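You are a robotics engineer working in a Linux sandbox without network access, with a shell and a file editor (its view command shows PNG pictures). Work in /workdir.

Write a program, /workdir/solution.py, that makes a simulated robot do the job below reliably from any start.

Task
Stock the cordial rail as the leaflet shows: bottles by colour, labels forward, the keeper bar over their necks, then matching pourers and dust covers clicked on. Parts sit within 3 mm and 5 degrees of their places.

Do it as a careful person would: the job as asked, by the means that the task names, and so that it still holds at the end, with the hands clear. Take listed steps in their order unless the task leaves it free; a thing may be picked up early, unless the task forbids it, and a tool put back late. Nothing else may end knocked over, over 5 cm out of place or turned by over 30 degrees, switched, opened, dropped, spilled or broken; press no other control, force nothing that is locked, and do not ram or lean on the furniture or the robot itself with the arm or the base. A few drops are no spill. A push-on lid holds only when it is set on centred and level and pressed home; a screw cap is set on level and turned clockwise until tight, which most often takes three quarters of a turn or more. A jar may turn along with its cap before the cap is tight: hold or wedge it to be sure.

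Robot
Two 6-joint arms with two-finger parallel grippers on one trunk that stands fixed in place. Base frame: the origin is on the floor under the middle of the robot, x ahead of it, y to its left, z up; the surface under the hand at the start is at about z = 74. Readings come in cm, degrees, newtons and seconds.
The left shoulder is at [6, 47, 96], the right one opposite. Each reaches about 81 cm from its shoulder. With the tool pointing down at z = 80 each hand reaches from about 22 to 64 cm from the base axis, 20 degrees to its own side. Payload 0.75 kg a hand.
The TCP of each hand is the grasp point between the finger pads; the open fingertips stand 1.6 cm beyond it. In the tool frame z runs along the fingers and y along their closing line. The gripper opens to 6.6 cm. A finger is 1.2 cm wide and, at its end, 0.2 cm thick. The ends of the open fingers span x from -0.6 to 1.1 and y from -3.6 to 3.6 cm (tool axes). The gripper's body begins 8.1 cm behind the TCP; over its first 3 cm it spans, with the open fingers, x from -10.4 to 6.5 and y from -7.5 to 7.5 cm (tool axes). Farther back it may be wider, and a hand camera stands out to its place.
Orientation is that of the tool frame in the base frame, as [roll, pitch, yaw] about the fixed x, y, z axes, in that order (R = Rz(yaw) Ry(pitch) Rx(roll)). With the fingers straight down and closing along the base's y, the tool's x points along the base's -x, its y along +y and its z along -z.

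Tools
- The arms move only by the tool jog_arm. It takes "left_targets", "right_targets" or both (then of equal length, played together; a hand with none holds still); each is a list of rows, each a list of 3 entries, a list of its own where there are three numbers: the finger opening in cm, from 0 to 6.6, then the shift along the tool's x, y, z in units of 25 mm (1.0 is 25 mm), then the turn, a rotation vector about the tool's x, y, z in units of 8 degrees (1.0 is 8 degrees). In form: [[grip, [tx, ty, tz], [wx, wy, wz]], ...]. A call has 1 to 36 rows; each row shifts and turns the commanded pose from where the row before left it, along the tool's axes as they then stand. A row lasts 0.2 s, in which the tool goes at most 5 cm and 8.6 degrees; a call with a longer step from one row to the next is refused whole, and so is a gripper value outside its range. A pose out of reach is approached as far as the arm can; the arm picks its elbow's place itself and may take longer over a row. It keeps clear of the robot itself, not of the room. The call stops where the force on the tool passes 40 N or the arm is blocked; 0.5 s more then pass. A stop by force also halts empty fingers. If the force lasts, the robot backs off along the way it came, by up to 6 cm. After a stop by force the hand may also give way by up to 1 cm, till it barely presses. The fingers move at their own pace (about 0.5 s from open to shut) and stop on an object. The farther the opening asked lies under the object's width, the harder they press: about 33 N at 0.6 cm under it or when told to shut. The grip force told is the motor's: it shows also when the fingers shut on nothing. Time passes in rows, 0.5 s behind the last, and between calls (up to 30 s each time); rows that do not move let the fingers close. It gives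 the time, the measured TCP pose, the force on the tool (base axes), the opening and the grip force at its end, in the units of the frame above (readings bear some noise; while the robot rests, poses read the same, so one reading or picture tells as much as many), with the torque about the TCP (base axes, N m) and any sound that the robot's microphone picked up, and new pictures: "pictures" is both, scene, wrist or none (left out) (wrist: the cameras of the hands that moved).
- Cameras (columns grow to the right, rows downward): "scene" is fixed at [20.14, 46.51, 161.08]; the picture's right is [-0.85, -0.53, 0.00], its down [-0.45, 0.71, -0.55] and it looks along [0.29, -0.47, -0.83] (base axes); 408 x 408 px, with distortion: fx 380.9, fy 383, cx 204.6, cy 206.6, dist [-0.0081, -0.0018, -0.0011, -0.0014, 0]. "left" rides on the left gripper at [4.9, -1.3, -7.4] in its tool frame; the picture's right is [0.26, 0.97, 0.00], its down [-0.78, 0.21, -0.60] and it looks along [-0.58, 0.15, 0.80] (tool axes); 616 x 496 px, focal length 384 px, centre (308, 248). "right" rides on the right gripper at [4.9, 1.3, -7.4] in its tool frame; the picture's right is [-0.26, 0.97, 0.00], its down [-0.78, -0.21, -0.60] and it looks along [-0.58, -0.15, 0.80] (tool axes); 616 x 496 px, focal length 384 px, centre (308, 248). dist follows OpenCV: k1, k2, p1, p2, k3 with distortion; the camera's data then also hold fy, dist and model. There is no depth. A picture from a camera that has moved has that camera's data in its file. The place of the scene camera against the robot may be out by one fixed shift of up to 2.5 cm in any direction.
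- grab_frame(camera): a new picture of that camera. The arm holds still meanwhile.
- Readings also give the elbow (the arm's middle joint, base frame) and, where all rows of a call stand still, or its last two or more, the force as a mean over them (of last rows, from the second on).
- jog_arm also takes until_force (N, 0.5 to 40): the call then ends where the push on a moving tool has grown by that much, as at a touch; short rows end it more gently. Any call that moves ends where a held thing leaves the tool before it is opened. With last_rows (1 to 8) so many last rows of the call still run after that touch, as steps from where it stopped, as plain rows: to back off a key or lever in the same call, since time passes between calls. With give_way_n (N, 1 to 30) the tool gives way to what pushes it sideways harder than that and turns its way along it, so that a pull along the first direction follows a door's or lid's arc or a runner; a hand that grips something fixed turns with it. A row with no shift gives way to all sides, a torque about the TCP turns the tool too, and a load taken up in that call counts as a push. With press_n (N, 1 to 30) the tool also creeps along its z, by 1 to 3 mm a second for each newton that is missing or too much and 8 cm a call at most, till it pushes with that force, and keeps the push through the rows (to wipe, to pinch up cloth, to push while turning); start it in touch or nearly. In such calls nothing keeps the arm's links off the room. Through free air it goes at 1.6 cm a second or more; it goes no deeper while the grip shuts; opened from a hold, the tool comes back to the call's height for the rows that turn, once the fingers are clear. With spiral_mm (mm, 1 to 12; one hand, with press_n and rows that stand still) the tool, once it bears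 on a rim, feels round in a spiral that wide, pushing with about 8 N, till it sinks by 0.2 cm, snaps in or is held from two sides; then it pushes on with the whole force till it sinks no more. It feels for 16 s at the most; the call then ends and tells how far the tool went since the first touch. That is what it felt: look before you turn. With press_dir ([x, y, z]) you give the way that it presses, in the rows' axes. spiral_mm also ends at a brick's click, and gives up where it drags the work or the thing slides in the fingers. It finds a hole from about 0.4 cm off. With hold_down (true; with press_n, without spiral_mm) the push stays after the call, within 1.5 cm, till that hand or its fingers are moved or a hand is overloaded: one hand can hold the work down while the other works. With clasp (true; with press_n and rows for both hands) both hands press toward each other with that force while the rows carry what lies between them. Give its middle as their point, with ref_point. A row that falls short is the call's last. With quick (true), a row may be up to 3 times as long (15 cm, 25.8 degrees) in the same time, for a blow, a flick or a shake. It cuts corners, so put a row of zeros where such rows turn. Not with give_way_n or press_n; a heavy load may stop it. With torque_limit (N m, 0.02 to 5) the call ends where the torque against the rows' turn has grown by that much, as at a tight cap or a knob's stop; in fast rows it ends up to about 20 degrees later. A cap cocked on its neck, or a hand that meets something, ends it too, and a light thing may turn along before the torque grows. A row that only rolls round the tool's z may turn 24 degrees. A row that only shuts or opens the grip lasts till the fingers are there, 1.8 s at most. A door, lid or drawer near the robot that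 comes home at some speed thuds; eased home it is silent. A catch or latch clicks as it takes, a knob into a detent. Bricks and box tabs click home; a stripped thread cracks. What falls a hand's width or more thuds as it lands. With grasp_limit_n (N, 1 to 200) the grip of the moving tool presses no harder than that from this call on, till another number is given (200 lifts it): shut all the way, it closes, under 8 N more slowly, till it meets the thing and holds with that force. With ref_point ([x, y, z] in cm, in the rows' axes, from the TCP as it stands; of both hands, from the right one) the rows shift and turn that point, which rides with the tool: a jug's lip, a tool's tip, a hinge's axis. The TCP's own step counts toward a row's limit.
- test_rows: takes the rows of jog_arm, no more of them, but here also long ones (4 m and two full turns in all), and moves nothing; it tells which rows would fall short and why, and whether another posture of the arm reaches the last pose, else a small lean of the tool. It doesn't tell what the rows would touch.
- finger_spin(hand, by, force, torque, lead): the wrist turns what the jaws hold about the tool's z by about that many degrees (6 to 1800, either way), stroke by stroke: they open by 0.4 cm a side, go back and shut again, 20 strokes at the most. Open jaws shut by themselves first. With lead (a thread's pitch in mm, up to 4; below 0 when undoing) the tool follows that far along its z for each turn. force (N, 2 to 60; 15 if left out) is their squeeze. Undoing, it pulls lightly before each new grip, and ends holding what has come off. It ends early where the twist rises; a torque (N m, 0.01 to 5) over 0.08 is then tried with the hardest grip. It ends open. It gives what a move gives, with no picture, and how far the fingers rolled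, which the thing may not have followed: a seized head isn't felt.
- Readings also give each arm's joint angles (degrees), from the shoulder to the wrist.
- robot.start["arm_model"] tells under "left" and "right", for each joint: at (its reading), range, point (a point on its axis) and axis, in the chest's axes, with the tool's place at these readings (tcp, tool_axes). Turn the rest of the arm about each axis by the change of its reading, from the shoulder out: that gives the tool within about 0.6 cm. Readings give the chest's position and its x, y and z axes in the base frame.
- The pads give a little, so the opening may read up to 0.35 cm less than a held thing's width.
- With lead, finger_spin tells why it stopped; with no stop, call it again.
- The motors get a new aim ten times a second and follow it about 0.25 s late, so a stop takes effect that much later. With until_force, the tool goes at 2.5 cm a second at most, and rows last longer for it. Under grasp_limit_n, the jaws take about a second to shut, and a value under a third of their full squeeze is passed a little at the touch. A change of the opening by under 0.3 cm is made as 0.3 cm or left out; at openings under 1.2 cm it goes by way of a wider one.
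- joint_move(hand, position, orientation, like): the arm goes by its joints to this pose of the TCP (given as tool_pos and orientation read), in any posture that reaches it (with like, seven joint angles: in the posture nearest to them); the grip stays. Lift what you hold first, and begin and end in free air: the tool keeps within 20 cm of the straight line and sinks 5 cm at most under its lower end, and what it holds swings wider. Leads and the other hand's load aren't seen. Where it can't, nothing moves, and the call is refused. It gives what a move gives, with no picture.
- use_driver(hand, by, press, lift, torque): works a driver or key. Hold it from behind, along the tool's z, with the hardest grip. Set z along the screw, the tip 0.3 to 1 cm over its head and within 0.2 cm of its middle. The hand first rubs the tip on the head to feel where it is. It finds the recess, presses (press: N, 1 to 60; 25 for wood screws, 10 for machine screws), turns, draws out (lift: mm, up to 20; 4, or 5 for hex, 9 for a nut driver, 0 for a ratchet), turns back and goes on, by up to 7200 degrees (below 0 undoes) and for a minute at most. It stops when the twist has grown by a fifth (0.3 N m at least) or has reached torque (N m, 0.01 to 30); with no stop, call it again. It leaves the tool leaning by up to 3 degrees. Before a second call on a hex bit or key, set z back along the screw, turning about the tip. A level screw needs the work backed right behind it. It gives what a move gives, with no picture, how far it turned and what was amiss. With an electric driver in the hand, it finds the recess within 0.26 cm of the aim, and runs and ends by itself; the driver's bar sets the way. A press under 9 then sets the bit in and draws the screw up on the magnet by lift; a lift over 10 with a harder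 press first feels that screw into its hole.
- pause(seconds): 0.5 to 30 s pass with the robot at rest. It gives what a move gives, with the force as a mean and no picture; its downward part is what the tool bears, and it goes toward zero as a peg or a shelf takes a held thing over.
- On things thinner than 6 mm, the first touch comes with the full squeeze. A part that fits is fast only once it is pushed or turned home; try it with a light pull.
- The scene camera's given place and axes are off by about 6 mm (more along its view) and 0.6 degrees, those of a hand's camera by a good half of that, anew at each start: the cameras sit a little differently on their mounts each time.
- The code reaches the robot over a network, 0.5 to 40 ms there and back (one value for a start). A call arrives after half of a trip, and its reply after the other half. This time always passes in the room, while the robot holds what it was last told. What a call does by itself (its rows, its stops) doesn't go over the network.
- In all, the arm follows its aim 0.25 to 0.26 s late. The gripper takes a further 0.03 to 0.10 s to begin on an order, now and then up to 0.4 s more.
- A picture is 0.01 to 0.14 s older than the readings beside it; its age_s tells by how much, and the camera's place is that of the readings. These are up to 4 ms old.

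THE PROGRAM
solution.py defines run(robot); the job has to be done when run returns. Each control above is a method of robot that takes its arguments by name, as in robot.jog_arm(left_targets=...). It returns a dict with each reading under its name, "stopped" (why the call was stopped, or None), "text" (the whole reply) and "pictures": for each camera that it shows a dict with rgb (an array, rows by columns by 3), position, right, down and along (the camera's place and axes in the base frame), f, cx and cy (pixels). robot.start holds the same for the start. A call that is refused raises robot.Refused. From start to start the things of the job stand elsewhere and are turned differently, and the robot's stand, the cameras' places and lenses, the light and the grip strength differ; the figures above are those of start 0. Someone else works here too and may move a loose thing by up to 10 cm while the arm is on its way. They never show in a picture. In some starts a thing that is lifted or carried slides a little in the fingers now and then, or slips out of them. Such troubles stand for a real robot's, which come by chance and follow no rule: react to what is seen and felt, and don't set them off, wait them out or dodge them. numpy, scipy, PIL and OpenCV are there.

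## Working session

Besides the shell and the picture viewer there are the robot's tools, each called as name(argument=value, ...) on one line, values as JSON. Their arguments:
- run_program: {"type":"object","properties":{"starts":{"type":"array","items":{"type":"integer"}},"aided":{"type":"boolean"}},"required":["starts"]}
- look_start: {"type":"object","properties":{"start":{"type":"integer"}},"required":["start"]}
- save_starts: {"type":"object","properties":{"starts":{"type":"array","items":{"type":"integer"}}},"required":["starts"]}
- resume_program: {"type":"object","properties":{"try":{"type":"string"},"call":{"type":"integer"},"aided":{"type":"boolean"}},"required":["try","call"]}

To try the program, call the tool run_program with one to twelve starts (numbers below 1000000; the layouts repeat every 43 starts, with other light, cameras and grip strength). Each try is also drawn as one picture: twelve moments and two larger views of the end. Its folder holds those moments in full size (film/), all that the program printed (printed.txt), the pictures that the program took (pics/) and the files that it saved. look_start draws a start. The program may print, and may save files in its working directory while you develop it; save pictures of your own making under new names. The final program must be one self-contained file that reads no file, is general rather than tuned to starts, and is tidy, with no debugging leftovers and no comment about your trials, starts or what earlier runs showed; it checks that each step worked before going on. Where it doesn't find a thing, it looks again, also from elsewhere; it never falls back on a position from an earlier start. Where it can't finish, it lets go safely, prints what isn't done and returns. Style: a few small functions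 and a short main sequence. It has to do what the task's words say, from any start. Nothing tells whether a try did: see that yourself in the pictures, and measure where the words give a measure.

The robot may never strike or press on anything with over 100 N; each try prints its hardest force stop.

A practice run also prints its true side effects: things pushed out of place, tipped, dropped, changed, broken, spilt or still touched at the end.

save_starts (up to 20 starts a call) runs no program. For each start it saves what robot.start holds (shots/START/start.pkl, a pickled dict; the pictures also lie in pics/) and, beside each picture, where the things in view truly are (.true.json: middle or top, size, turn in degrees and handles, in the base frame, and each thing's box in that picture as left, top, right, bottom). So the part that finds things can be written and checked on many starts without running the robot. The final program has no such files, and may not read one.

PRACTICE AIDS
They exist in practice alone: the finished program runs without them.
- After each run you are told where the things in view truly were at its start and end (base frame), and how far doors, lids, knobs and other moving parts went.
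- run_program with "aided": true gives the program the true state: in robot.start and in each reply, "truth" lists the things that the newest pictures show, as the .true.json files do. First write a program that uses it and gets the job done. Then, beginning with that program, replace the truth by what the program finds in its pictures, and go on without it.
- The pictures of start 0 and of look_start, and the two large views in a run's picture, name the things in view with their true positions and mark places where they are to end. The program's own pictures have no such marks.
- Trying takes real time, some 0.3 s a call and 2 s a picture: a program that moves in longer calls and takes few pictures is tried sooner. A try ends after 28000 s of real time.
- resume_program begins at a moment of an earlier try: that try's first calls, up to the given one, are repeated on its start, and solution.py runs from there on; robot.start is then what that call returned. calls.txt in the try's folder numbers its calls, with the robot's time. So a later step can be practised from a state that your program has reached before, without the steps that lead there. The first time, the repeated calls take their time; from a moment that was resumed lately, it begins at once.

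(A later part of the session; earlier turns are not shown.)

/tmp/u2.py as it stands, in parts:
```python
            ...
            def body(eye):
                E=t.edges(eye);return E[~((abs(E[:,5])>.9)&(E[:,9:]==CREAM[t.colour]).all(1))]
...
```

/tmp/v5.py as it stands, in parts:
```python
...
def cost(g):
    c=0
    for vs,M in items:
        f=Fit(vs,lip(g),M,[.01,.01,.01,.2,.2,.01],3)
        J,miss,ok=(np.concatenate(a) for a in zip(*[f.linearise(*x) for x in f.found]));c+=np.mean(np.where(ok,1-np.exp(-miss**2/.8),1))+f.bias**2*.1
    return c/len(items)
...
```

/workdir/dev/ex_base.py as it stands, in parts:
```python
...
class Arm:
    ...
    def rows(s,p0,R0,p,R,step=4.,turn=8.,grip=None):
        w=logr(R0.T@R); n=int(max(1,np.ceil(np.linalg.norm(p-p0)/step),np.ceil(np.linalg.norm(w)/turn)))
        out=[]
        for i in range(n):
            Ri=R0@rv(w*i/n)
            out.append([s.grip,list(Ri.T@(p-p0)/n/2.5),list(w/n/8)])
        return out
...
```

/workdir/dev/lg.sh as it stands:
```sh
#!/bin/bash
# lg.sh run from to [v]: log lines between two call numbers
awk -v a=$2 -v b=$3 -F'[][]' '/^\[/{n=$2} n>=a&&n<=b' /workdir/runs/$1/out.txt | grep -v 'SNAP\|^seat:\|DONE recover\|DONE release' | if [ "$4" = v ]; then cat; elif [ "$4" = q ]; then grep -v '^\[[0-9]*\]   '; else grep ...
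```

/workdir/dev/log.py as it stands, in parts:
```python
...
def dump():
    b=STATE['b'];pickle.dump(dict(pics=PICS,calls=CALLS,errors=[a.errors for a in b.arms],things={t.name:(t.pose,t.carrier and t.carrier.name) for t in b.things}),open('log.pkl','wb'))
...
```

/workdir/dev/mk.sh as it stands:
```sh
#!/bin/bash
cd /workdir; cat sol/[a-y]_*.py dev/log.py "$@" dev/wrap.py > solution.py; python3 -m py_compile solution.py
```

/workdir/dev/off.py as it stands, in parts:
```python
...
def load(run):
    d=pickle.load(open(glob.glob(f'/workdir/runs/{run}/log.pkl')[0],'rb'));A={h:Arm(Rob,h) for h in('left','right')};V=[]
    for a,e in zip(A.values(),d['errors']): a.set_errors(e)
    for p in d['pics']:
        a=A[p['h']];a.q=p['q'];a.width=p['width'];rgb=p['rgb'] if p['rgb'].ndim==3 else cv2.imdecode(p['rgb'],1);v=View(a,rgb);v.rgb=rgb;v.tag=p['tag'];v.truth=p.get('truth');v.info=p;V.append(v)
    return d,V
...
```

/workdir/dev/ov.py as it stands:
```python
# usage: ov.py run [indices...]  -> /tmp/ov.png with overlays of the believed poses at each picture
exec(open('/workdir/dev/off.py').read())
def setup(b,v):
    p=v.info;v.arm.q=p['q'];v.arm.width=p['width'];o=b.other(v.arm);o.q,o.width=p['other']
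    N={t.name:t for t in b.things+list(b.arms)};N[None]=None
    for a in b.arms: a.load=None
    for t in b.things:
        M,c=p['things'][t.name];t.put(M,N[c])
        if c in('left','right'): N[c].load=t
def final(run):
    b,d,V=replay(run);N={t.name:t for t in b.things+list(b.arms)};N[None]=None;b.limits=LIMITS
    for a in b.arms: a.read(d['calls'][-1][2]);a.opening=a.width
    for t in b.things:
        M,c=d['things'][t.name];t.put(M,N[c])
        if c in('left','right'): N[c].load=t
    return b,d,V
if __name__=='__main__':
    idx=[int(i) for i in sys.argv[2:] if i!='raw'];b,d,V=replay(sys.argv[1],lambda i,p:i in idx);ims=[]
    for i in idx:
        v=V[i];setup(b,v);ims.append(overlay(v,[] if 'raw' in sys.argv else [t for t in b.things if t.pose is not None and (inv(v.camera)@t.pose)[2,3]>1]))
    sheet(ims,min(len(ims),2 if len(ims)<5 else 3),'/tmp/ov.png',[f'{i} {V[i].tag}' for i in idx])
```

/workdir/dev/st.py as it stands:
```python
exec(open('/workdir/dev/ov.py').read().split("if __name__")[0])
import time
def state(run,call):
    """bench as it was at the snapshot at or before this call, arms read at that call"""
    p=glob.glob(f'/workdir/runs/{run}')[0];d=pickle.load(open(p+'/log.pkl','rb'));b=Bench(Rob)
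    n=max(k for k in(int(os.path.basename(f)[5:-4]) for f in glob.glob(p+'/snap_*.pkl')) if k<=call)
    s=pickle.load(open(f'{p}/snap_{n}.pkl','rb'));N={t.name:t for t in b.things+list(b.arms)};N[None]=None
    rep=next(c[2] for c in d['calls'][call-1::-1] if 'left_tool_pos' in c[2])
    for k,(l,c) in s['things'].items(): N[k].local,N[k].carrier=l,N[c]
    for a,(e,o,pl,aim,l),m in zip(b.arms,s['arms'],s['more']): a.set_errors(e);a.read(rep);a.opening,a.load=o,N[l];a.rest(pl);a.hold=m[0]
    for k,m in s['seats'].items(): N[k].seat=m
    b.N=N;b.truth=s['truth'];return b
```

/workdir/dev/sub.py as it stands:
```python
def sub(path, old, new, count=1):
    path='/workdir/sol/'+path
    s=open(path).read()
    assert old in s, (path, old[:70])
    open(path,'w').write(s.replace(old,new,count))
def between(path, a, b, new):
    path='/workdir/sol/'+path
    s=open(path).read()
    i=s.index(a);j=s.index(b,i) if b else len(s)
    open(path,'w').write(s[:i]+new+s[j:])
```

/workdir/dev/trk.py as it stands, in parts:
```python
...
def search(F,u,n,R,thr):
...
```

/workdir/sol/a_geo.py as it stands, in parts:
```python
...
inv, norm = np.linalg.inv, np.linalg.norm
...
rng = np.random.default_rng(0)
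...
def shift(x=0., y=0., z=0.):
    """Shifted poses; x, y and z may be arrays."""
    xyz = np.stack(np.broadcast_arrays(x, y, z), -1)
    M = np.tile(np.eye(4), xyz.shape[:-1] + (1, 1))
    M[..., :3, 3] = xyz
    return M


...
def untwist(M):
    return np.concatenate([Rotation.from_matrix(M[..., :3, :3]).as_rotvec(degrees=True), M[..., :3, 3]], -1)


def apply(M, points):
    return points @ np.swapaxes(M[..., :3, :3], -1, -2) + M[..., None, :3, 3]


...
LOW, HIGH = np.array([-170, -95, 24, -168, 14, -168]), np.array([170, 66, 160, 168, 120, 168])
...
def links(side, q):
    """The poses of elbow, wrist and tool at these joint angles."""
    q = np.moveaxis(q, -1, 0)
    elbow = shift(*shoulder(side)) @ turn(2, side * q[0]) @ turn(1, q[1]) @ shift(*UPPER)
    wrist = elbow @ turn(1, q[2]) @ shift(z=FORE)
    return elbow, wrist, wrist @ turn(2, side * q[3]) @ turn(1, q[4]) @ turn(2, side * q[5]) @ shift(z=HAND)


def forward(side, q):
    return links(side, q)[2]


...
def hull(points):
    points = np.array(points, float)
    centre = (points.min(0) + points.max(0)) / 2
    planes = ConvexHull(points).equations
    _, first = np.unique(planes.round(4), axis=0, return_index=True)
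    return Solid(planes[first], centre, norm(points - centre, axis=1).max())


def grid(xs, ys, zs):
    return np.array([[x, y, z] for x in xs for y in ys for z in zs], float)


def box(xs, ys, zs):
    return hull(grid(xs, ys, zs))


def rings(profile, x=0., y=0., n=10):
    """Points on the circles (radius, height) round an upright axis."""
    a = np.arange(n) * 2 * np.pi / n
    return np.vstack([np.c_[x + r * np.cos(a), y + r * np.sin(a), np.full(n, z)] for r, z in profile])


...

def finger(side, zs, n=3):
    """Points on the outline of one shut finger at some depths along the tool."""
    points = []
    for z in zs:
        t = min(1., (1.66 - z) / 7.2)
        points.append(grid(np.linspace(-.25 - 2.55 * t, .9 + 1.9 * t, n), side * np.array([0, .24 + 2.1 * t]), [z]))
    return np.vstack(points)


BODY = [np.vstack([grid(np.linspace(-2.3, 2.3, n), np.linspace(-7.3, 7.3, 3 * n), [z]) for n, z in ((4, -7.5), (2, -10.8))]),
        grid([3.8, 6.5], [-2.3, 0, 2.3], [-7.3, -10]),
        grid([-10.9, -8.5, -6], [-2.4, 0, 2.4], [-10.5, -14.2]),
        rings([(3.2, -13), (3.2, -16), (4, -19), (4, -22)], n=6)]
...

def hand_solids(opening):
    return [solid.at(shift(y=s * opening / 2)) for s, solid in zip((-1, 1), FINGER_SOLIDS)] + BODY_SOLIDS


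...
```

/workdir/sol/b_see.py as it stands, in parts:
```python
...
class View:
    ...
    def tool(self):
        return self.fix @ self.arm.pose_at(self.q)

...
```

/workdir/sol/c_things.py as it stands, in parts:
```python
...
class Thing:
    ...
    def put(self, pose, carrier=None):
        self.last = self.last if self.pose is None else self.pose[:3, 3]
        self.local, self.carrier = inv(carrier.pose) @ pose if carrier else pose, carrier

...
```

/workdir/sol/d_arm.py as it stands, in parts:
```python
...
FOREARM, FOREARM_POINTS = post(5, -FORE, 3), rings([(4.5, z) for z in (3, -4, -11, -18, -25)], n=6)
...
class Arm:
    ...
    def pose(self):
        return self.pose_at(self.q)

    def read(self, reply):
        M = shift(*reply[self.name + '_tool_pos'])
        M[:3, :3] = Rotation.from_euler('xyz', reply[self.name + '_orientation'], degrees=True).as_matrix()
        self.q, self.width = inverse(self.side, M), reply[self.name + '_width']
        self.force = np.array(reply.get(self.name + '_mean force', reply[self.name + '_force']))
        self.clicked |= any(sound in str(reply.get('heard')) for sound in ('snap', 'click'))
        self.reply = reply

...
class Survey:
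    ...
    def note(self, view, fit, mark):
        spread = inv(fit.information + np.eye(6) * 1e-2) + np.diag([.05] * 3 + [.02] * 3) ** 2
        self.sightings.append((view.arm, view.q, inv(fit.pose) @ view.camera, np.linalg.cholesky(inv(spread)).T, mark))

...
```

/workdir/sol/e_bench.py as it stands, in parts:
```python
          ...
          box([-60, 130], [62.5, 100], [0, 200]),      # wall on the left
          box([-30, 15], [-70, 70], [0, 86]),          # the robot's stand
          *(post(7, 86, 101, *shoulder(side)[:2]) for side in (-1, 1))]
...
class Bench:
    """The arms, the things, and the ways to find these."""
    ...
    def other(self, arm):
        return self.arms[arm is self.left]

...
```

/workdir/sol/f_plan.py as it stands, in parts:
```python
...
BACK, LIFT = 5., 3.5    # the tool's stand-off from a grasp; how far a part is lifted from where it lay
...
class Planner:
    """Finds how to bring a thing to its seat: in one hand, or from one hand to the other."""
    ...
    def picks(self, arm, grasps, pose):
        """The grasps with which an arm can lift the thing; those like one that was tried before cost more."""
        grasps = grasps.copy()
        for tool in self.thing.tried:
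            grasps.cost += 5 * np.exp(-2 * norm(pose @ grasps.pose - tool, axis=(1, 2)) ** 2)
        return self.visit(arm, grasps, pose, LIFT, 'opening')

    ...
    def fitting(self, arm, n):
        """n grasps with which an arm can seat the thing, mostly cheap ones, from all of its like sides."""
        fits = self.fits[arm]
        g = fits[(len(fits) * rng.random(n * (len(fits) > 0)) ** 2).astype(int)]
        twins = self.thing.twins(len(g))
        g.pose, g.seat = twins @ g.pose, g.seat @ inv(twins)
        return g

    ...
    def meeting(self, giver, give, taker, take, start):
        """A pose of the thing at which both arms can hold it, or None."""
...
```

View /workdir/start0/pics/000_scene.png

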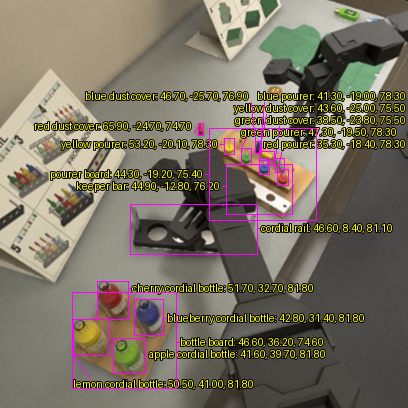

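```bash
cd /workdir && ls runs | tail -30; cp -r sol sol_bak4; grep -h "would meet" runs/03*/out.txt | head; cat dev/log.py | head -80; cat dev/wrap.py
```

```text
033_start0
034_start0
035_start0
036_start0
036_start13
036_start24
037_start1
037_start10
037_start13
037_start2
037_start24
037_start3
037_start4
037_start5
037_start6
037_start7
037_start8
037_start9
038_start11
038_start12
038_start14
038_start15
038_start16
038_start17
038_start18
038_start19
038_start20
038_start21
038_start22
038_start23


# ---- development logging
import pickle,time,sys
np.set_printoptions(precision=2,suppress=True,linewidth=220)
TRUTH={};PICS=[];CALLS=[];STATE={};TAG=['']
def note(*a): print(f'[{len(CALLS)+STATE.get("n",0)}]',*a)
class Spy:
    def __init__(s,r): s.r=r;s.start=r.start;s.Refused=r.Refused;s.keep(r.start)
    def keep(s,rep):
        for t in rep.get('truth') or []:
            o=TRUTH.get(t['name'])
            if o and norm(np.array(o['centre'])-t['centre'])>1.5 and not any(a.load for a in STATE['b'].arms): note('MOVED',t['name'],o['centre'],t['centre'],o['yaw'],t['yaw'],t['tilt'],[a.pose[:3,3] for a in STATE['b'].arms])
            TRUTH[t['name']]=t
    def __getattr__(s,n):
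        def f(**k):
            rep=getattr(s.r,n)(**k);s.keep(rep)
            CALLS.append((n,k,{a:b for a,b in rep.items() if a not in('pictures','truth')}))
            if n=='grab_frame':
                b=STATE['b'];arm=getattr(b,k['camera'])
                PICS.append(dict(h=arm.name,q=arm.q,width=arm.width,call=len(CALLS),tag=TAG[0],truth=dict(TRUTH),other=(b.other(arm).q,b.other(arm).width),things={t.name:(t.pose,t.carrier and t.carrier.name) for t in b.things}))
            else:
                snd=[f'{a}: {v}' for a,v in rep.items() if ('sound' in a or 'heard' in a) and v]
                if rep.get('stopped') or snd: note('!!',rep.get('stopped'),snd)
            return rep
        return f
_Bench=Bench
def Bench(robot):
    b=STATE['b']=_Bench(robot);return b
def dump():
    b=STATE['b'];pickle.dump(dict(pics=PICS,calls=CALLS,errors=[a.errors for a in b.arms],things={t.name:(t.pose,t.carrier and t.carrier.name) for t in b.things}),open('log.pkl','wb'))
def snap(name):
    b=STATE['b'];note('SNAP',name)
    pickle.dump(dict(arms=[(a.errors,a.opening,a.play,a.aim,a.load and a.load.name) for a in b.arms],more=[(a.hold,a.goal,a.trim,a.band) for a in b.arms],things={t.name:(t.local,t.carrier and t.carrier.name) for t in b.things},seats={t.name:t.seat for t in b.things},truth=dict(TRUTH),n=len(CALLS)+STATE.get('n',0)),open(f'snap_{len(CALLS)+STATE.get("n",0)}.pkl','wb'))
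def restore(b,path):
    d=pickle.load(open(path,'rb'));N={t.name:t for t in b.things+list(b.arms)};N[None]=None
    for a,(e,o,p,aim,l) in zip(b.arms,d['arms']): a.set_errors(e);a.opening,a.load=o,N[l]
    for n,(l,c) in d['things'].items(): N[n].local,N[n].carrier=l,N[c]
    for n,m in d.get('seats',{}).items(): N[n].seat=m
    for a,x in zip(b.arms,d['arms']): a.rest(x[2])
    for a,x,y in zip(b.arms,d['arms'],d.get('more',[])): a.hold,a.goal,a.trim,a.band=y;a.aim=x[3]
    TRUTH.update(d['truth']);STATE['n']=d['n']
FR=dict(green='apple',red='cherry',yellow='lemon',blue='blueberry')
def tname(t): return {'rail':'cordial rail','board':'pourer board'}.get(t.name) or (FR[t.colour]+' cordial bottle' if isinstance(t,Bottle) else t.name)
def tr(t):
    x=TRUTH.get(tname(t));return x and (x['centre'],x['yaw'],x['tilt'])
def show(t):
    if t.pose is None: return f'{t.name} None truth {tr(t)}'
    c=apply(t.pose,(t.points.min(0)+t.points.max(0))[None]/2)[0]
    return f'{t.name} {c} yaw {np.degrees(np.arctan2(t.pose[1,0],t.pose[0,0])):.1f} tilt {np.degrees(np.arccos(min(1,t.pose[2,2]))):.1f} truth {tr(t)}'

def run(robot):
    import traceback
    out=sys.stdout;sys.stdout=open('out.txt','w',buffering=1);STATE['t0']=t0=time.time();c0=time.process_time()
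    try: main(Spy(robot))
    except Exception as e:
        traceback.print_exc(file=sys.stdout);print('ERR',repr(e)[:200],file=out)
    note('real',round(time.time()-t0),'cpu',round(time.process_time()-c0),'pics',len(PICS));dump()
    sys.stdout.close();sys.stdout=out
    L=open('out.txt').read().splitlines();print('\n'.join(l[:150] for l in L if ' FAIL' in l or 'MOVED' in l)[:900]);print('\n'.join(L[-2:]))
```

```bash
cd /workdir && grep -H "body" runs/0[23]*/out.txt | cut -c1-220 | head -20; cat > /tmp/body.py <<'E'
exec(open('/workdir/dev/st.py').read())
for run,call in (('038_start14',588),('038_start21',1043)):
    d=pickle.load(open(f'/workdir/runs/{run}/log.pkl','rb'))
    for c in range(call-3,call+4):
        n,k,r=d['calls'][c-1]
        if 'right_tool_pos' in r:
            print(run,c,n,r.get('stopped'),r['right_tool_pos'],r['right_orientation'],r['right_joint angles'],r['right_elbow'],[x for x in r if 'reach' in x or 'body' in x or 'short' in x])
    b=state(run,call)
    a=b.right
    e,w,t=links(1,a.q)
    print('wrist',w[:3,3],'tool',t[:3,3])
    for P in BODY: print(apply(t,P).min(0),apply(t,P).max(0))
    print(d['calls'][call-1][2]['text'][:900])
E
python3 /tmp/body.py
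```

```text
038_start14 585 jog_arm None [31.2, -15.83, 82.92] [175.5, 24.6, 99.7] [60.3, 31.2, 0.0, 94.6, -19.9, 71.9, 148.9] [16.21, -29.11, 118.6] []
038_start14 587 jog_arm None [31.23, -15.76, 82.93] [175.4, 24.7, 99.6] [60.4, 31.3, 0.0, 94.4, -20.0, 72.0, 148.9] [16.19, -29.02, 118.49] []
038_start14 588 jog_arm None [29.36, -16.54, 80.62] [-176.5, -38.7, -55.9] [69.0, 34.2, 0.0, 101.0, -35.5, 70.4, -36.4] [13.81, -26.6, 117.41] ['right hand out of reach, approached as far as the arm can']
038_start14 589 jog_arm None [29.35, -16.56, 80.59] [-176.9, -38.7, -55.4] [69.0, 34.3, 0.0, 101.0, -35.5, 70.4, -36.7] [13.81, -26.6, 117.41] []
038_start14 590 jog_arm None [27.94, -22.84, 84.29] [-169.2, 11.9, -110.9] [52.0, 2.8, 0.0, 134.9, -14.4, 28.7, -4.3] [10.61, -41.22, 125.71] []
wrist [21.36 -6.9  96.18] tool [ 29.36 -16.54  80.62]
[ 18.15 -18.72  84.68] [33.24 -5.53 90.82]
[ 25.17 -18.58  88.57] [ 31.13 -12.81  92.58]
[16.97 -9.01 81.87] [24.46 -1.22 88.04]
[ 16.89 -12.94  88.75] [ 27.09  -2.58 100.26]
time: 954.6
left_tool_pos: [35.98, 41.87, 107.89]
left_orientation: [-178.7, 10.3, 178.0]
left_force: [1.2, -0.3, 0.2]
left_torque: [0.03, -0.04, -0.05]
left_width: 4.29
left_finger_force: 0.2
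left_joint angles: [9.7, -17.1, 0.0, 105.0, 0.0, 81.8, 7.6]
left_elbow: [2.9, 47.51, 126.4]
right_tool_pos: [29.36, -16.54, 80.62]
right_orientation: [-176.5, -38.7, -55.9]
right_force: [0.1, 0.3, 2.6]
right_torque: [-0.05, -0.03, -0.16]
right_width: 3.2
right_finger_force: 0.0
right_joint angles: [69.0, 34.2, 0.0, 101.0, -35.5, 70.4, -36.4]
right_elbow: [13.81, -26.6, 117.41]
right hand out of reach, approached as far as the arm can: row 29 (row 29: the arm would meet the robot's body; short by 0.0 cm and 3.0 degrees)
right joints allow a turn about the tool's z of: [210.0, 0.0]
chest position: [0.01, 0.0, 96.01]
chest axes: [[1.0, 0.0, 0.0], [0.0, 1.0, 0.0], [0.0, 0.0, 1.0]]
038_start21 1040 jog_arm None [35.94, -3.77, 77.02] [149.8, -38.1, 26.0] [71.5, 51.8, 0.0, 78.3, -55.2, 63.3, -91.6] [14.71, -21.21, 109.9] []
038_start21 1041 jog_arm None [35.63, -3.79, 77.36] [149.7, -38.0, 25.8] [71.8, 51.3, 0.0, 78.4, -54.7, 64.0, -91.8] [14.49, -21.19, 110.09] []
038_start21 1042 jog_arm None [34.42, -3.3, 78.46] [149.7, -38.0, 25.8] [73.3, 49.9, 0.0, 78.6, -53.7, 65.5, -92.1] [13.69, -21.27, 110.79] []
038_start21 1043 jog_arm None [34.25, -3.34, 78.59] [149.4, -37.7, 26.0] [73.4, 49.8, 0.0, 78.6, -53.4, 65.9, -92.5] [13.59, -21.4, 110.79] ['right hand out of reach, approached as far as the arm can']
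038_start21 1044 jog_arm None [34.24, -3.34, 78.6] [149.4, -37.7, 26.0] [73.4, 49.8, 0.0, 78.6, -53.4, 65.9, -92.5] [13.59, -21.4, 110.79] []
038_start21 1045 jog_arm None [34.23, -3.33, 78.62] [149.4, -37.7, 26.0] [73.5, 49.7, 0.0, 78.6, -53.4, 65.9, -92.5] [13.59, -21.41, 110.89] []
038_start21 1046 jog_arm None [34.23, -3.33, 78.63] [149.4, -37.8, 26.0] [73.5, 49.7, 0.0, 78.6, -53.4, 65.9, -92.5] [13.59, -21.41, 110.89] ['right hand out of reach, approached as far as the arm can']
wrist [20.34  1.19 92.2 ] tool [34.25 -3.34 78.59]
[24.38 -9.08 79.35] [31.38  6.55 90.29]
[29.77 -2.46 84.96] [34.01  3.28 90.3 ]
[16.38 -6.92 78.11] [22.91 -0.02 85.56]
[16.09 -3.47 85.35] [27.47  5.5  96.19]
time: 1585.5
left_tool_pos: [35.94, 42.54, 107.74]
left_orientation: [177.3, 10.2, -179.8]
left_force: [0.9, -0.2, 0.7]
left_torque: [-0.01, 0.04, -0.03]
left_width: 3.0
left_finger_force: 0.0
left_joint angles: [11.6, -16.9, 0.0, 105.1, -4.8, 82.4, 12.2]
left_elbow: [2.99, 47.6, 126.4]
right_tool_pos: [34.25, -3.34, 78.59]
right_orientation: [149.4, -37.7, 26.0]
right_force: [1.3, 4.6, -4.4]
right_torque: [0.12, -0.07, 0.03]
right_width: 2.62
right_finger_force: 0.1
right_joint angles: [73.4, 49.8, 0.0, 78.6, -53.4, 65.9, -92.5]
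right_elbow: [13.59, -21.4, 110.79]
right hand out of reach, approached as far as the arm can: row 1 (row 1: the arm would meet the robot's body; short by 0.4 cm and 0.0 degrees)
right joints allow a turn about the tool's z of: [10.0, -80.0]
chest position: [-0.0, 0.01, 96.0]
chest axes: [[1.0, 0.0, 0.0], [0.0, 1.0, 0.0], [0.0, 0.0, 1.0]]
```

```bash
cd /workdir && cat > dev/t_body.py <<'E'
def main(robot):
    b=Bench(robot);out=[]
    for arm in b.arms:
        n=0
        while n<110:
            q=rng.uniform(LOW,HIGH);M=forward(arm.side,q)
            pts=apply(M,np.vstack(BODY+[np.zeros((1,3))]))
            if not (pts[:,2].min()>72 and pts[:,2].min()<112 and 2<pts[:,0].min()<14 and M[0,3]>15 and abs(q[3])<120 and abs(q[5])<130 and abs(M[1,3])<60): continue
            n+=1
            path=forward(arm.side,np.linspace(arm.q,q,37));rows=[]
            for A,B in zip(path,path[1:]):
                v=untwist(inv(A)@B);rows.append([6.6,list(v[3:]/2.5),list(v[:3]/8)])
            try: r=robot.r.test_rows(**{arm.name+'_targets':rows})
            except robot.Refused as e: print(e);continue
            out.append((arm.side,arm.q,q,r['text']))
    pickle.dump(out,open('body.pkl','wb'))
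    for o in out[:5]: note(o[3][:300])
E
bash dev/mk.sh dev/t_body.py
```

```text
(no output)
```

run_program(starts=[0], aided=true)

```text
start 0: the program ran to its end; ended at 10 s after 220 calls; force stops 0; side effects: none; picture: runs/039_start0/film.png
truly, at the start (base frame, cm): cordial rail middle [46.6, 8.4, 81.1], turned 27.0 degrees; keeper bar middle [44.9, -12.8, 76.2], turned -5.0 degrees; apple cordial bottle middle [41.6, 39.7, 81.8], turned -82.0 degrees; cherry cordial bottle middle [51.7, 32.7, 81.8], turned -82.0 degrees; lemon cordial bottle middle [50.5, 41.0, 81.8], turned -82.0 degrees; blueberry cordial bottle middle [42.8, 31.4, 81.8], turned -82.0 degrees; green pourer middle [47.3, -19.5, 78.3], turned -95.0 degrees; green dust cover middle [38.5, -23.8, 75.5], turned 140.0 degrees; red pourer middle [35.3, -18.4, 78.3], turned -95.0 degrees; red dust cover middle [65.9, -24.7, 74.7], turned 26.0 degrees; yellow pourer middle [53.2, -20.1, 78.3], turned -95.0 degrees; yellow dust cover middle [43.6, -25.0, 75.5], turned -2.0 degrees; blue pourer middle [41.3, -19.0, 78.3], turned -95.0 degrees; blue dust cover middle [46.7, -25.7, 76.9], turned -95.0 degrees; pourer board middle [44.3, -19.2, 75.4], turned -95.0 degrees; bottle board middle [46.6, 36.2, 74.6], turned -82.0 degrees
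truly, at the end (base frame, cm): cordial rail middle [46.6, 8.4, 81.1], turned 27.0 degrees; keeper bar middle [44.9, -12.8, 76.2], turned -5.0 degrees; apple cordial bottle middle [41.6, 39.7, 81.8], turned -82.0 degrees; cherry cordial bottle middle [51.7, 32.7, 81.8], turned -82.0 degrees; lemon cordial bottle middle [50.5, 41.0, 81.8], turned -82.0 degrees; blueberry cordial bottle middle [42.8, 31.4, 81.8], turned -82.0 degrees; green pourer middle [47.3, -19.5, 78.3], turned -95.0 degrees; green dust cover middle [38.5, -23.8, 75.5], turned 140.0 degrees; red pourer middle [35.3, -18.4, 78.3], turned -95.0 degrees; red dust cover middle [65.9, -24.7, 74.7], turned 26.0 degrees; yellow pourer middle [53.2, -20.1, 78.3], turned -95.0 degrees; yellow dust cover middle [43.6, -25.0, 75.5], turned -2.0 degrees; blue pourer middle [41.3, -19.0, 78.3], turned -95.0 degrees; blue dust cover middle [46.7, -25.7, 76.9], turned -95.0 degrees; pourer board middle [44.3, -19.2, 75.4], turned -95.0 degrees; bottle board middle [46.6, 36.2, 74.6], turned -82.0 degrees

[0] left hand would fall short: row 32, 33, 34, 35, 36 (row 32: the arm would meet the robot's body; short by 0.5 cm and 3.0 degrees; no clear posture reaches the last pose from here; it does with the tool turned by [-10.0, 21.0, 19.0] degrees about the base axes)
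[0] real 30 cpu 3 pics 0
```

```bash
cd /workdir && cat > /tmp/body2.py <<'E'
exec(open('/workdir/dev/st.py').read())
import re
out=pickle.load(open('/workdir/runs/039_start0/body.pkl','rb'))
hit=[];free=[]
for side,q0,q,text in out:
    m=re.search(r"row (\d+): ([^;]*);",text)
    Q=np.linspace(q0,q,37)
    k=int(m.group(1)) if m else 37
    def pts(q):
        e,w,t=links(side,q)
        return np.vstack([apply(t,np.vstack(BODY+[finger(1,[1.66]),finger(-1,[1.66])])),apply(w,FOREARM_POINTS)])
    free+= [pts(x) for x in Q[:k]]
    if m and 'body' in m.group(2): hit.append((side,pts(Q[k]),Q[k]))
F=np.vstack(free)
print(len(hit),len(F))
zs=np.arange(72,116,4)
for y in np.arange(-60,60,5):
    print(f'{y:4d}',' '.join(f"{F[(abs(F[:,1]-y-2.5)<2.5)&(abs(F[:,2]-z-2)<2)][:,0].min(initial=99):5.1f}" for z in zs))
print(zs)
for s,P,q in sorted(hit,key=lambda h:-h[1][:,0].min())[:25]:
    print(s,P[P[:,0].argmin()],P[:,0].argmin(),q.round())
E
python3 /tmp/body2.py
```

```text
44 1201980
 -60  99.0  17.6  16.0  10.8   7.7   6.6   6.8   8.3 -11.1 -13.7 -14.5
 -55  21.2  23.5  21.8  17.1  16.4  16.2  14.9  12.5 -14.4 -13.7 -12.1
 -50  99.0  24.5  23.9  16.9  16.3  17.9   8.2   8.7  -1.0 -15.5 -15.6
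 -45  99.0  21.2  16.7  19.6  16.3   7.3   5.7   4.9 -14.0 -16.1 -17.0
 -40  99.0  17.8  17.1  17.5  18.0   7.2   4.7   4.9 -14.3 -13.4 -16.1
 -35  99.0  18.4  12.5   6.4  10.8   6.4   6.5   5.4   2.5 -12.8 -13.9
 -30  99.0  20.6  11.0   2.5   4.2   2.5   8.2   2.5   2.5  -1.4   0.1
 -25  99.0  21.3  13.9   2.6   4.5   2.6   7.0   2.6   2.6   3.0   2.5
 -20  99.0  20.8  16.1   7.6   4.7   5.2   5.8   5.5   6.3   2.6   2.6
 -15  99.0  99.0  14.9  11.7   8.2   9.0   8.0   7.0   4.0   2.2   2.7
 -10  99.0  99.0  17.6  13.6  10.6   7.7   7.2   4.4   2.2   4.6   2.3
  -5  99.0  99.0  23.4  12.2   5.9   6.4   4.7   2.0   3.3   2.2   2.2
   0  99.0  99.0  15.0  11.2   8.5   5.1   2.0   2.4   2.0   2.1   2.2
   5  99.0  25.8  12.3   9.5  11.2   6.0   5.2   2.1   7.8   2.1   4.0
  10  99.0  19.5  11.2   9.0   5.4   3.1   4.8   5.9   2.1   2.1   2.1
  15  99.0  18.6  13.5   9.9   3.0   5.9   3.0   6.0   3.0   2.1   2.1
  20  99.0  17.9  11.7   8.1   5.2   4.9   2.9   0.6   3.0  -4.9  -2.5
  25  32.5  19.1  17.4   7.8   5.7   8.3   6.5   4.5  -6.5  -7.5 -11.7
  30  22.8  24.1  17.0  14.2   7.3   5.6  10.7   8.3  -9.5 -12.6 -13.9
  35  19.6  22.1  16.1  14.8  12.8  13.5   9.4   8.1 -13.3 -14.4 -15.6
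  40  17.9  17.0  15.2  15.5  13.9  11.6   8.4   7.5 -14.8 -16.5 -17.8
  45  29.8  20.6  20.3  18.9  17.2  13.8  13.1  10.4 -17.6 -18.6 -17.3
  50  25.8  17.7  17.7  13.5  13.3  14.1   9.6 -16.5 -16.5 -17.5 -18.6
  55  17.9  16.3  18.7  11.9  10.0   6.2   6.7  11.1 -13.2 -13.4 -15.4
[ 72  76  80  84  88  92  96 100 104 108 112]
1 [ 16.79 -34.64  82.08] 76 [ 36.  25. 139. -39.  64. -64.]
1 [ 16.66 -42.22  83.81] 121 [-17.  41. 130.  22.  95.  65.]
-1 [16.52 52.61 82.99] 11 [-33.  36. 137.  36.  85.   8.]
1 [ 16.44 -34.85 116.7 ] 151 [ 35.  20. 139.  67.  40.  60.]
-1 [ 16.42  30.32 113.87] 155 [ 47.  29. 132. -20.  59.   9.]
1 [ 16.3  -33.16  86.65] 121 [  0.  27. 139.  40.  89.  96.]
-1 [15.85 40.87 78.62] 76 [ -0.  53. 135.  73.  93.  60.]
-1 [ 15.32  30.69 114.79] 155 [ 48.  26. 132. -37.  86. -54.]
-1 [15.14 57.1  77.63] 77 [-54.  44. 137.  65.  91.  43.]
-1 [15.08 37.58 85.24] 36 [ 49.  32. 136. -31. 101.  42.]
-1 [14.97 60.26 81.61] 76 [-46.  49. 124.  39. 107.  73.]
-1 [14.76 26.45 86.65] 72 [ 52.  32. 122. -26. 106. -71.]
1 [ 14.6  -63.54 114.16] 155 [-50.  29. 142.  33.  54. -49.]
1 [ 14.19 -58.42 117.53] 155 [-38.  17. 149.  50.  78.   2.]
1 [ 13.94 -46.67 118.51] 150 [  2.   7. 147.  28.  62. -25.]
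1 [ 13.9  -59.34  86.8 ] 0 [-54.  33. 132.  28. 100.  13.]
-1 [ 13.56  46.57 118.63] 150 [  3.   7. 149. -16.  51. -10.]
1 [13.19 -6.28 90.9 ] 0 [ 60.  32. 110.  81.  49. 105.]
-1 [ 12.8   44.58 118.86] 150 [ 20.   9. 159.  32.  19. -22.]
1 [ 12.67 -21.46 110.94] 151 [ 67.  39.  87.  57.  35. -83.]
-1 [ 11.94  31.77 116.38] 155 [ 55.  21. 140. -30.  99.  34.]
-1 [ 11.46  26.8  113.8 ] 155 [ 64.  29. 119. -45.  94. -58.]
1 [ 11.13 -25.48 112.56] 151 [ 66.  33. 117. -21.  83.  68.]
-1 [ 10.99  23.32 110.22] 155 [ 69.  39. 112. -39.  76.  24.]
1 [ 10.98 -56.81 119.54] 155 [-42.   7. 143.  24.  97. -68.]
```

```bash
cd /workdir && grep -H "DETOUR" runs/03[78]*/out.txt | cut -c1-220; grep -n "FAIL\|DETOUR" runs/038_start23/out.txt | cut -c1-200 | head -12; grep -h "ROUTE" runs/038*/out.txt | awk '{print $NF}' | sort -n | tail -5
```

```text
runs/037_start1/out.txt:[154] ROUTE red bottle 30.0 left w 2.0 0.0 0.0 tilt 33 cam over at [ 0.5   0.1  13.16] -> DETOUR cpu 0.3
runs/037_start10/out.txt:[88] ROUTE green bottle 30.0 left w 2.0 0.0 0.0 tilt 39 cam over at [ 0.44  0.01 13.1 ] -> DETOUR cpu 0.3
runs/037_start13/out.txt:[124] ROUTE red bottle 30.0 left w 2.0 0.0 0.0 tilt 25 cam over at [ 0.44  0.04 13.53] -> DETOUR cpu 0.3
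runs/037_start3/out.txt:[92] ROUTE green bottle 30.0 left w 2.0 0.0 0.0 tilt 43 cam over at [ 0.41  0.15 13.15] -> DETOUR cpu 0.3
runs/037_start4/out.txt:[882] ROUTE green dust cover 34.2 right w 1.41 3.01 0.0 tilt 3 cam under at [-1.21  0.06  2.47] -> DETOUR cpu 1.2
runs/037_start4/out.txt:[1029] ROUTE red dust cover 30.0 right w 1.54 0.0 0.0 tilt 63 cam under at [-0.32  0.04  1.78] -> DETOUR cpu 0.8
runs/037_start5/out.txt:[86] ROUTE green bottle 30.0 left w 2.0 0.0 0.0 tilt 38 cam over at [ 0.4   0.26 13.25] -> DETOUR cpu 0.4
runs/037_start5/out.txt:[1017] ROUTE blue dust cover 30.4 right w 1.54 3.14 0.0 tilt 11 cam under at [ 0.04 -0.22  2.47] -> DETOUR cpu 1.1
runs/037_start6/out.txt:[901] ROUTE red dust cover 30.5 right w 1.55 3.15 0.0 tilt 16 cam under at [-0.1  -0.1   2.44] -> DETOUR cpu 1.2
runs/038_start14/out.txt:[755] ROUTE green dust cover 30.4 right w 1.52 3.12 0.0 tilt 26 cam over at [ 0.26 -0.32  2.44] -> DETOUR cpu 1.1
runs/038_start14/out.txt:[794] ROUTE green dust cover 30.1 right w 1.52 3.12 0.0 tilt 5 cam over at [ 0.12 -0.31  2.68] -> DETOUR cpu 1.1
runs/038_start20/out.txt:[1144] ROUTE green dust cover 30.4 right w 1.54 3.14 0.0 tilt 28 cam under at [-0.08 -0.05  2.48] -> DETOUR cpu 1.0
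runs/038_start21/out.txt:[1009] ROUTE yellow dust cover 30.5 right w 1.43 3.03 0.0 tilt 1 cam over at [-0.2  -0.23  3.72] -> DETOUR cpu 1.1
runs/038_start23/out.txt:[81] ROUTE green bottle 30.1 left w 2.0 3.6 0.0 tilt 1 cam under at [ 0.15  0.24 13.6 ] -> DETOUR cpu 0.5
runs/038_start23/out.txt:[191] ROUTE red bottle 30.2 left w 2.0 3.6 0.0 tilt 13 cam under at [ 0.1   0.15 13.6 ] -> DETOUR cpu 0.5
runs/038_start23/out.txt:[1071] ROUTE blue dust cover 30.5 right w 1.52 3.12 0.0 tilt 18 cam under at [-0.09  0.14  2.71] -> DETOUR cpu 1.1
37:[81] ROUTE green bottle 30.1 left w 2.0 3.6 0.0 tilt 1 cam under at [ 0.15  0.24 13.6 ] -> DETOUR cpu 0.5
134:[191] ROUTE red bottle 30.2 left w 2.0 3.6 0.0 tilt 13 cam under at [ 0.1   0.15 13.6 ] -> DETOUR cpu 0.5
652:[785] FAIL insert the blue pourer did not go in
758:[904] FAIL pick the fingers missed the red dust cover
892:[1071] ROUTE blue dust cover 30.5 right w 1.52 3.12 0.0 tilt 18 cam under at [-0.09  0.14  2.71] -> DETOUR cpu 1.1
936:[1388] FAIL locate the blue dust cover was not found
946:[1659] FAIL locate the blue dust cover was not found
956:[1934] FAIL locate the blue dust cover was not found
967:[2208] FAIL locate the blue dust cover was not found
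979:[2483] FAIL locate the blue dust cover was not found
990:[2761] FAIL locate the blue dust cover was not found
1003:[3039] FAIL locate the blue dust cover was not found
2.2
2.2
2.3
2.3
2.8
```

```bash
cd /workdir && cat > /tmp/e1.py <<'E'
exec(open('/workdir/dev/sub.py').read())
between('a_geo.py','def finger(','def hand_solids','''def skin(xs, ys, zs, pitch):
    """Points all over the faces of a box."""
    points = grid(*(np.linspace(a, b, int(np.ceil((b - a) / pitch)) + 1) for a, b in (xs, ys, zs)))
    return points[((points == points.min(0)) | (points == points.max(0))).any(1)]


def finger(side, zs, pitch=9.):
    """Points on the outline of one shut finger at some depths along the tool."""
    taper = np.minimum(1, (1.66 - np.array(zs)) / 7.2)
    points = np.vstack([skin([-.25 - 2.55 * t, .9 + 1.9 * t], [0, .24 + 2.1 * t], [z, z], pitch) for z, t in zip(zs, taper)])
    return points * [1, side, 1]


BODY = [skin([-2.3, 2.3], [-7.3, 7.3], [-10.8, -7.5], 1.7),       # palm
        skin([3.8, 6.5], [-2.3, 2.3], [-10, -7.3], 1.7),          # camera
        skin([-10.9, -6], [-2.4, 2.4], [-14.2, -10.5], 1.7),      # motor
        rings([(3.2, -13), (3.2, -14.5), (3.2, -16), (4, -19), (4, -20.5), (4, -22)])]
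BODY_SOLIDS, FINGER_SOLIDS = [hull(points) for points in BODY], [hull(finger(s, [1.66, -5.5, -8.1])) for s in (-1, 1)]
HAND_POINTS = ([(finger(s, np.linspace(1.66, -1.4, 8), .5), s, 0) for s in (-1, 1)] +
               [(finger(s, np.linspace(-2, -6.8, 7), .8), s, .3) for s in (-1, 1)] +
               [(points, 0, .8) for points in BODY])


''')
sub('e_bench.py','box([-30, 15], [-70, 70], [0, 86]),          #','box([-30, 17.5], [-70, 70], [0, 86]),        #')
E
python3 /tmp/e1.py; python3 - <<'E'
exec(open('/workdir/sol/a_geo.py').read())
print([len(p[0]) for p in HAND_POINTS])
print(finger(1,[0.],.5))
E
head -20 dev/ov.py
```

```text
[140, 140, 192, 192, 104, 34, 56, 60]
[[-0.83791667  0.          0.        ]
 [-0.83791667  0.36208333  0.        ]
 [-0.83791667  0.72416667  0.        ]
 [-0.40272222  0.          0.        ]
 [-0.40272222  0.36208333  0.        ]
 [-0.40272222  0.72416667  0.        ]
 [ 0.03247222  0.          0.        ]
 [ 0.03247222  0.36208333  0.        ]
 [ 0.03247222  0.72416667  0.        ]
 [ 0.46766667  0.          0.        ]
 [ 0.46766667  0.36208333  0.        ]
 [ 0.46766667  0.72416667  0.        ]
 [ 0.90286111  0.          0.        ]
 [ 0.90286111  0.36208333  0.        ]
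 [ 0.90286111  0.72416667  0.        ]
 [ 1.33805556  0.          0.        ]
 [ 1.33805556  0.36208333  0.        ]
 [ 1.33805556  0.72416667  0.        ]]
# usage: ov.py run [indices...]  -> /tmp/ov.png with overlays of the believed poses at each picture
exec(open('/workdir/dev/off.py').read())
def setup(b,v):
    p=v.info;v.arm.q=p['q'];v.arm.width=p['width'];o=b.other(v.arm);o.q,o.width=p['other']
    N={t.name:t for t in b.things+list(b.arms)};N[None]=None
    for a in b.arms: a.load=None
    for t in b.things:
        M,c=p['things'][t.name];t.put(M,N[c])
        if c in('left','right'): N[c].load=t
def final(run):
    b,d,V=replay(run);N={t.name:t for t in b.things+list(b.arms)};N[None]=None;b.limits=LIMITS
    for a in b.arms: a.read(d['calls'][-1][2]);a.opening=a.width
    for t in b.things:
        M,c=d['things'][t.name];t.put(M,N[c])
        if c in('left','right'): N[c].load=t
    return b,d,V
if __name__=='__main__':
    idx=[int(i) for i in sys.argv[2:] if i!='raw'];b,d,V=replay(sys.argv[1],lambda i,p:i in idx);ims=[]
    for i in idx:
        v=V[i];setup(b,v);ims.append(overlay(v,[] if 'raw' in sys.argv else [t for t in b.things if t.pose is not None and (inv(v.camera)@t.pose)[2,3]>1]))
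```

```bash
cd /workdir && python3 - <<'E'
exec(open('/workdir/dev/sub.py').read())
sub('a_geo.py',"(points == points.min(0)) | (points == points.max(0))","(points == points.min(0)) != (points == points.max(0))")
E
cat dev/off.py | head -30; for x in "038_start14 745 800" "038_start23 1060 1110"; do W=200 bash dev/lg.sh $x; done
```

```text
import glob,pickle,sys,os
sys.path.insert(0,'/workdir/dev')
for f in sorted(glob.glob('/workdir/sol/[a-y]_*.py')): exec(compile(open(f).read(),f,'exec'))
from common import sheet,truth,start
np.set_printoptions(precision=2,suppress=True,linewidth=200)
class Rob: start=start(0)
def load(run):
    d=pickle.load(open(glob.glob(f'/workdir/runs/{run}/log.pkl')[0],'rb'));A={h:Arm(Rob,h) for h in('left','right')};V=[]
    for a,e in zip(A.values(),d['errors']): a.set_errors(e)
    for p in d['pics']:
        a=A[p['h']];a.q=p['q'];a.width=p['width'];rgb=p['rgb'] if p['rgb'].ndim==3 else cv2.imdecode(p['rgb'],1);v=View(a,rgb);v.rgb=rgb;v.tag=p['tag'];v.truth=p.get('truth');v.info=p;V.append(v)
    return d,V
def gauge(d,V):
    t=V[-1].truth['cordial rail'];M=shift(*t['centre'][:2],74)@turn(2,t['yaw']);R=d['rail']
    if R[:3,0]@M[:3,0]<0: M=M@turn(2,180)
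    return shift(*(R[:3,3]-M[:3,3]))
def crop(v,P,half,size,draw=None):
    u=project(inv(v.camera),np.array([P]))[0];h=half*384/norm(v.camera[:3,3]-P);s=size/2/h
    A=np.array([[-s,0,size/2+s*u[0]],[0,-s,size/2+s*u[1]]]);im=cv2.warpAffine(v.rgb,A,(size,size),flags=cv2.INTER_CUBIC)
    for pts,col in draw or []:
        for p in pts@A[:,:2].T+A[:,2]: cv2.circle(im,(int(p[0]*16),int(p[1]*16)),16,col,-1,cv2.LINE_AA,4)
    return im
def replay(run,want=lambda i,p:True):
    p=glob.glob(f'/workdir/runs/{run}')[0];d=pickle.load(open(p+'/log.pkl','rb'));b=Bench(Rob);V=[]
    for a,e in zip(b.arms,d['errors']): a.set_errors(e)
    files=sorted((f for f in glob.glob(p+'/pics/*.png') if not os.path.basename(f).startswith('000')),key=lambda f:int(os.path.basename(f).split('_')[0]))
    files=files[len(files)-len(d['pics']):]
    for i,(f,p) in enumerate(zip(files,d['pics'])):
        if not want(i,p): V.append(None);continue
        a=getattr(b,p['h']);a.q=p['q'];a.width=p['width'];o=b.other(a);o.q,o.width=p['other'];rgb=cv2.imread(f)[:,:,::-1].copy()
[749] DONE fasten blue pourer [42.61 0.44 90.35] yaw 149.4 tilt 0.0 truth ([42.8, 0.2, 90.3], 60.0, 0) t 1496
[755] DONE locate green dust cover [36.36 -24.64 76.97] yaw 141.1 tilt 0.3 truth ([36.5, -24.7, 76.9], -93.0, 0) t 1509
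[755] ROUTE green dust cover 30.4 right w 1.52 3.12 0.0 tilt 26 cam over at [0.26 -0.32 2.44] -> DETOUR cpu 1.1
[773] fit green dust cover 38 0.97 turn [0.11 -0.73 0.11] move [0.14 -0.02 -0.15] pic 119
[773] DONE pick green dust cover [36.63 -24.6 80.58] yaw 141.1 tilt 1.9 truth ([36.7, -24.7, 80.5], -93.0, 1) t 1532
[789] DONE put_down green dust cover [48.07 -34.62 76.31] yaw 55.3 tilt 13.1 truth ([48.6, -34.7, 76.1], -178.0, 0) t 1552
[794] DONE locate green dust cover [48.35 -34.67 76.04] yaw 54.8 tilt 0.7 truth ([48.6, -34.7, 76.1], -178.0, 0) t 1559
[794] ROUTE green dust cover 30.1 right w 1.52 3.12 0.0 tilt 5 cam over at [0.12 -0.31 2.68] -> DETOUR cpu 1.1
[1061] !! None ['heard: snap']
[1066] DONE fasten yellow dust cover [57.15 8.8 92.18] yaw -125.2 tilt 0.0 truth ([57.1, 8.4, 92.1], -44.0, 0) t 2008
[1071] DONE locate blue dust cover [58.1 -27.23 76.76] yaw -50.0 tilt 0.3 truth ([57.8, -27.5, 76.9], -92.0, 0) t 2017
[1071] ROUTE blue dust cover 30.5 right w 1.52 3.12 0.0 tilt 18 cam under at [-0.09 0.14 2.71] -> DETOUR cpu 1.1
[1091] DONE pick blue dust cover [57.73 -27.33 80.07] yaw -49.5 tilt 1.1 truth ([57.5, -27.5, 80.0], -91.0, 1) t 2039
[1103] MOVED blue dust cover [36.8, -3.0, 76.2] [18.3, -18.7, 1.4] 10.0 -55.0 112 [array([35.8 , 41.91, 107.87]), array([36.63, -2.65, 76.74])]
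[1104] !! None ['heard: thud']
[1104] MOVED blue dust cover [18.3, -18.7, 1.4] [19.4, -21.5, 0.7] -55.0 119.0 93 [array([35.8 , 41.91, 107.87]), array([36.67, -2.73, 76.75])]
[1107] DONE put_down blue dust cover [37.12 -2.73 76.29] yaw 51.4 tilt 25.5 truth ([19.4, -21.5, 0.7], 119.0, 93) t 2059
```

```bash
cd /workdir && cat > /tmp/det.py <<'E'
exec(open('/workdir/dev/st.py').read())
CASES=[('037_start4',882,'green dust cover'),('037_start5',1017,'blue dust cover'),('037_start6',901,'red dust cover'),('038_start14',755,'green dust cover'),('038_start14',794,'green dust cover'),('038_start20',1144,'green dust cover'),('038_start21',1009,'yellow dust cover'),('038_start23',1071,'blue dust cover')]
def prep(run,call,name):
    b=state(run,call);t=b.N[name]
    d=pickle.load(open(f'/workdir/runs/{run}/log.pkl','rb'))
    p=next(p for p in d['pics'] if p['call']>call)
    for th in b.things:
        M,c=p['things'][th.name]
        if not c: th.put(M)
    for a in b.arms: a.load=None
    return b,t
if __name__=='__main__':
  for run,call,name in CASES:
    b,t=prep(run,call,name);c=time.process_time()
    P=Planner(b,t);start=shift(z=LIFT)@t.pose
    print(run,name,t.pose[:3,3],'tilt',np.degrees(np.arccos(t.pose[2,2])).round(),'seat',(t.base.pose@t.seat)[:3,3],'fits',[(len(P.fits[a]),P.fits[a].cost[:1]) for a in b.arms])
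    for arm in b.arms:
        pk=P.picks(arm,P.fitting(arm,9000),t.pose);gv=P.picks(arm,P.grasps,t.pose)
        pairs=P.pairs(gv,b.other(arm))
        ok=[P.meeting(arm,g,b.other(arm),k,start) is not None for g,k in pairs[:20]]
        print('   ',arm.name,'direct',len(pk),pk.cost[:1],'gives',len(gv),gv.cost[:1],'pairs',len(pairs),[round(k.cost,1) for g,k in pairs[:3]],'meet',sum(ok),len(ok))
    print('    cpu',time.process_time()-c)
E
python3 /tmp/det.py
```

```text
037_start4 green dust cover [ 34.26 -20.86  75.59] tilt 93.0 seat [53.26 20.94 90.06] fits [(1142, array([0.63])), (0, array([], dtype=float64))]
    left direct 0 [] gives 0 [] pairs 0 [] meet 0 0
    right direct 0 [] gives 7 [4.27] pairs 5 [np.float64(13.3), np.float64(14.0), np.float64(14.7)] meet 5 5
    cpu 5.187381172
037_start5 blue dust cover [ 47.35 -27.11  74.63] tilt 0.0 seat [55.74 16.69 90.06] fits [(1180, array([0.75])), (0, array([], dtype=float64))]
    left direct 0 [] gives 0 [] pairs 0 [] meet 0 0
    right direct 0 [] gives 845 [0.4] pairs 4 [np.float64(11.0), np.float64(13.7), np.float64(13.8)] meet 4 4
    cpu 4.725797017
037_start6 red dust cover [ 58.06 -21.93  74.71] tilt 0.0 seat [54.95 17.04 89.89] fits [(943, array([0.8])), (0, array([], dtype=float64))]
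    left direct 0 [] gives 0 [] pairs 0 [] meet 0 0
    right direct 0 [] gives 861 [0.46] pairs 0 [] meet 0 0
    cpu 4.271107495000001
038_start14 green dust cover [ 36.37 -24.65  74.89] tilt 0.0 seat [49.83 17.58 90.1 ] fits [(1187, array([0.6])), (0, array([], dtype=float64))]
    left direct 0 [] gives 0 [] pairs 0 [] meet 0 0
    right direct 0 [] gives 907 [0.43] pairs 2 [np.float64(10.9), np.float64(14.1)] meet 2 2
    cpu 4.424482141
038_start14 green dust cover [ 48.35 -34.7   73.97] tilt 1.0 seat [49.83 17.58 90.1 ] fits [(1124, array([0.59])), (0, array([], dtype=float64))]
    left direct 0 [] gives 0 [] pairs 0 [] meet 0 0
    right direct 0 [] gives 639 [0.12] pairs 0 [] meet 0 0
    cpu 4.4631073579999985
038_start20 green dust cover [ 37.13 -19.95  74.73] tilt 0.0 seat [49.6  21.42 90.1 ] fits [(1243, array([0.52])), (0, array([], dtype=float64))]
    left direct 0 [] gives 0 [] pairs 0 [] meet 0 0
    right direct 0 [] gives 949 [0.43] pairs 0 [] meet 0 0
    cpu 4.0243536519999985
038_start21 yellow dust cover [ 47.4  -28.27  74.68] tilt 0.0 seat [49.85 16.28 90.1 ] fits [(1063, array([0.61])), (206, array([5.4]))]
    left direct 0 [] gives 0 [] pairs 0 [] meet 0 0
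    right direct 0 [] gives 854 [0.46] pairs 0 [] meet 0 0
    cpu 4.104118588000002
038_start23 blue dust cover [ 58.1  -27.22  74.68] tilt 0.0 seat [55.49 14.77 90.1 ] fits [(1175, array([0.87])), (0, array([], dtype=float64))]
    left direct 0 [] gives 0 [] pairs 0 [] meet 0 0
    right direct 0 [] gives 804 [0.47] pairs 1 [np.float64(12.9)] meet 1 1
    cpu 4.060912098999999
```

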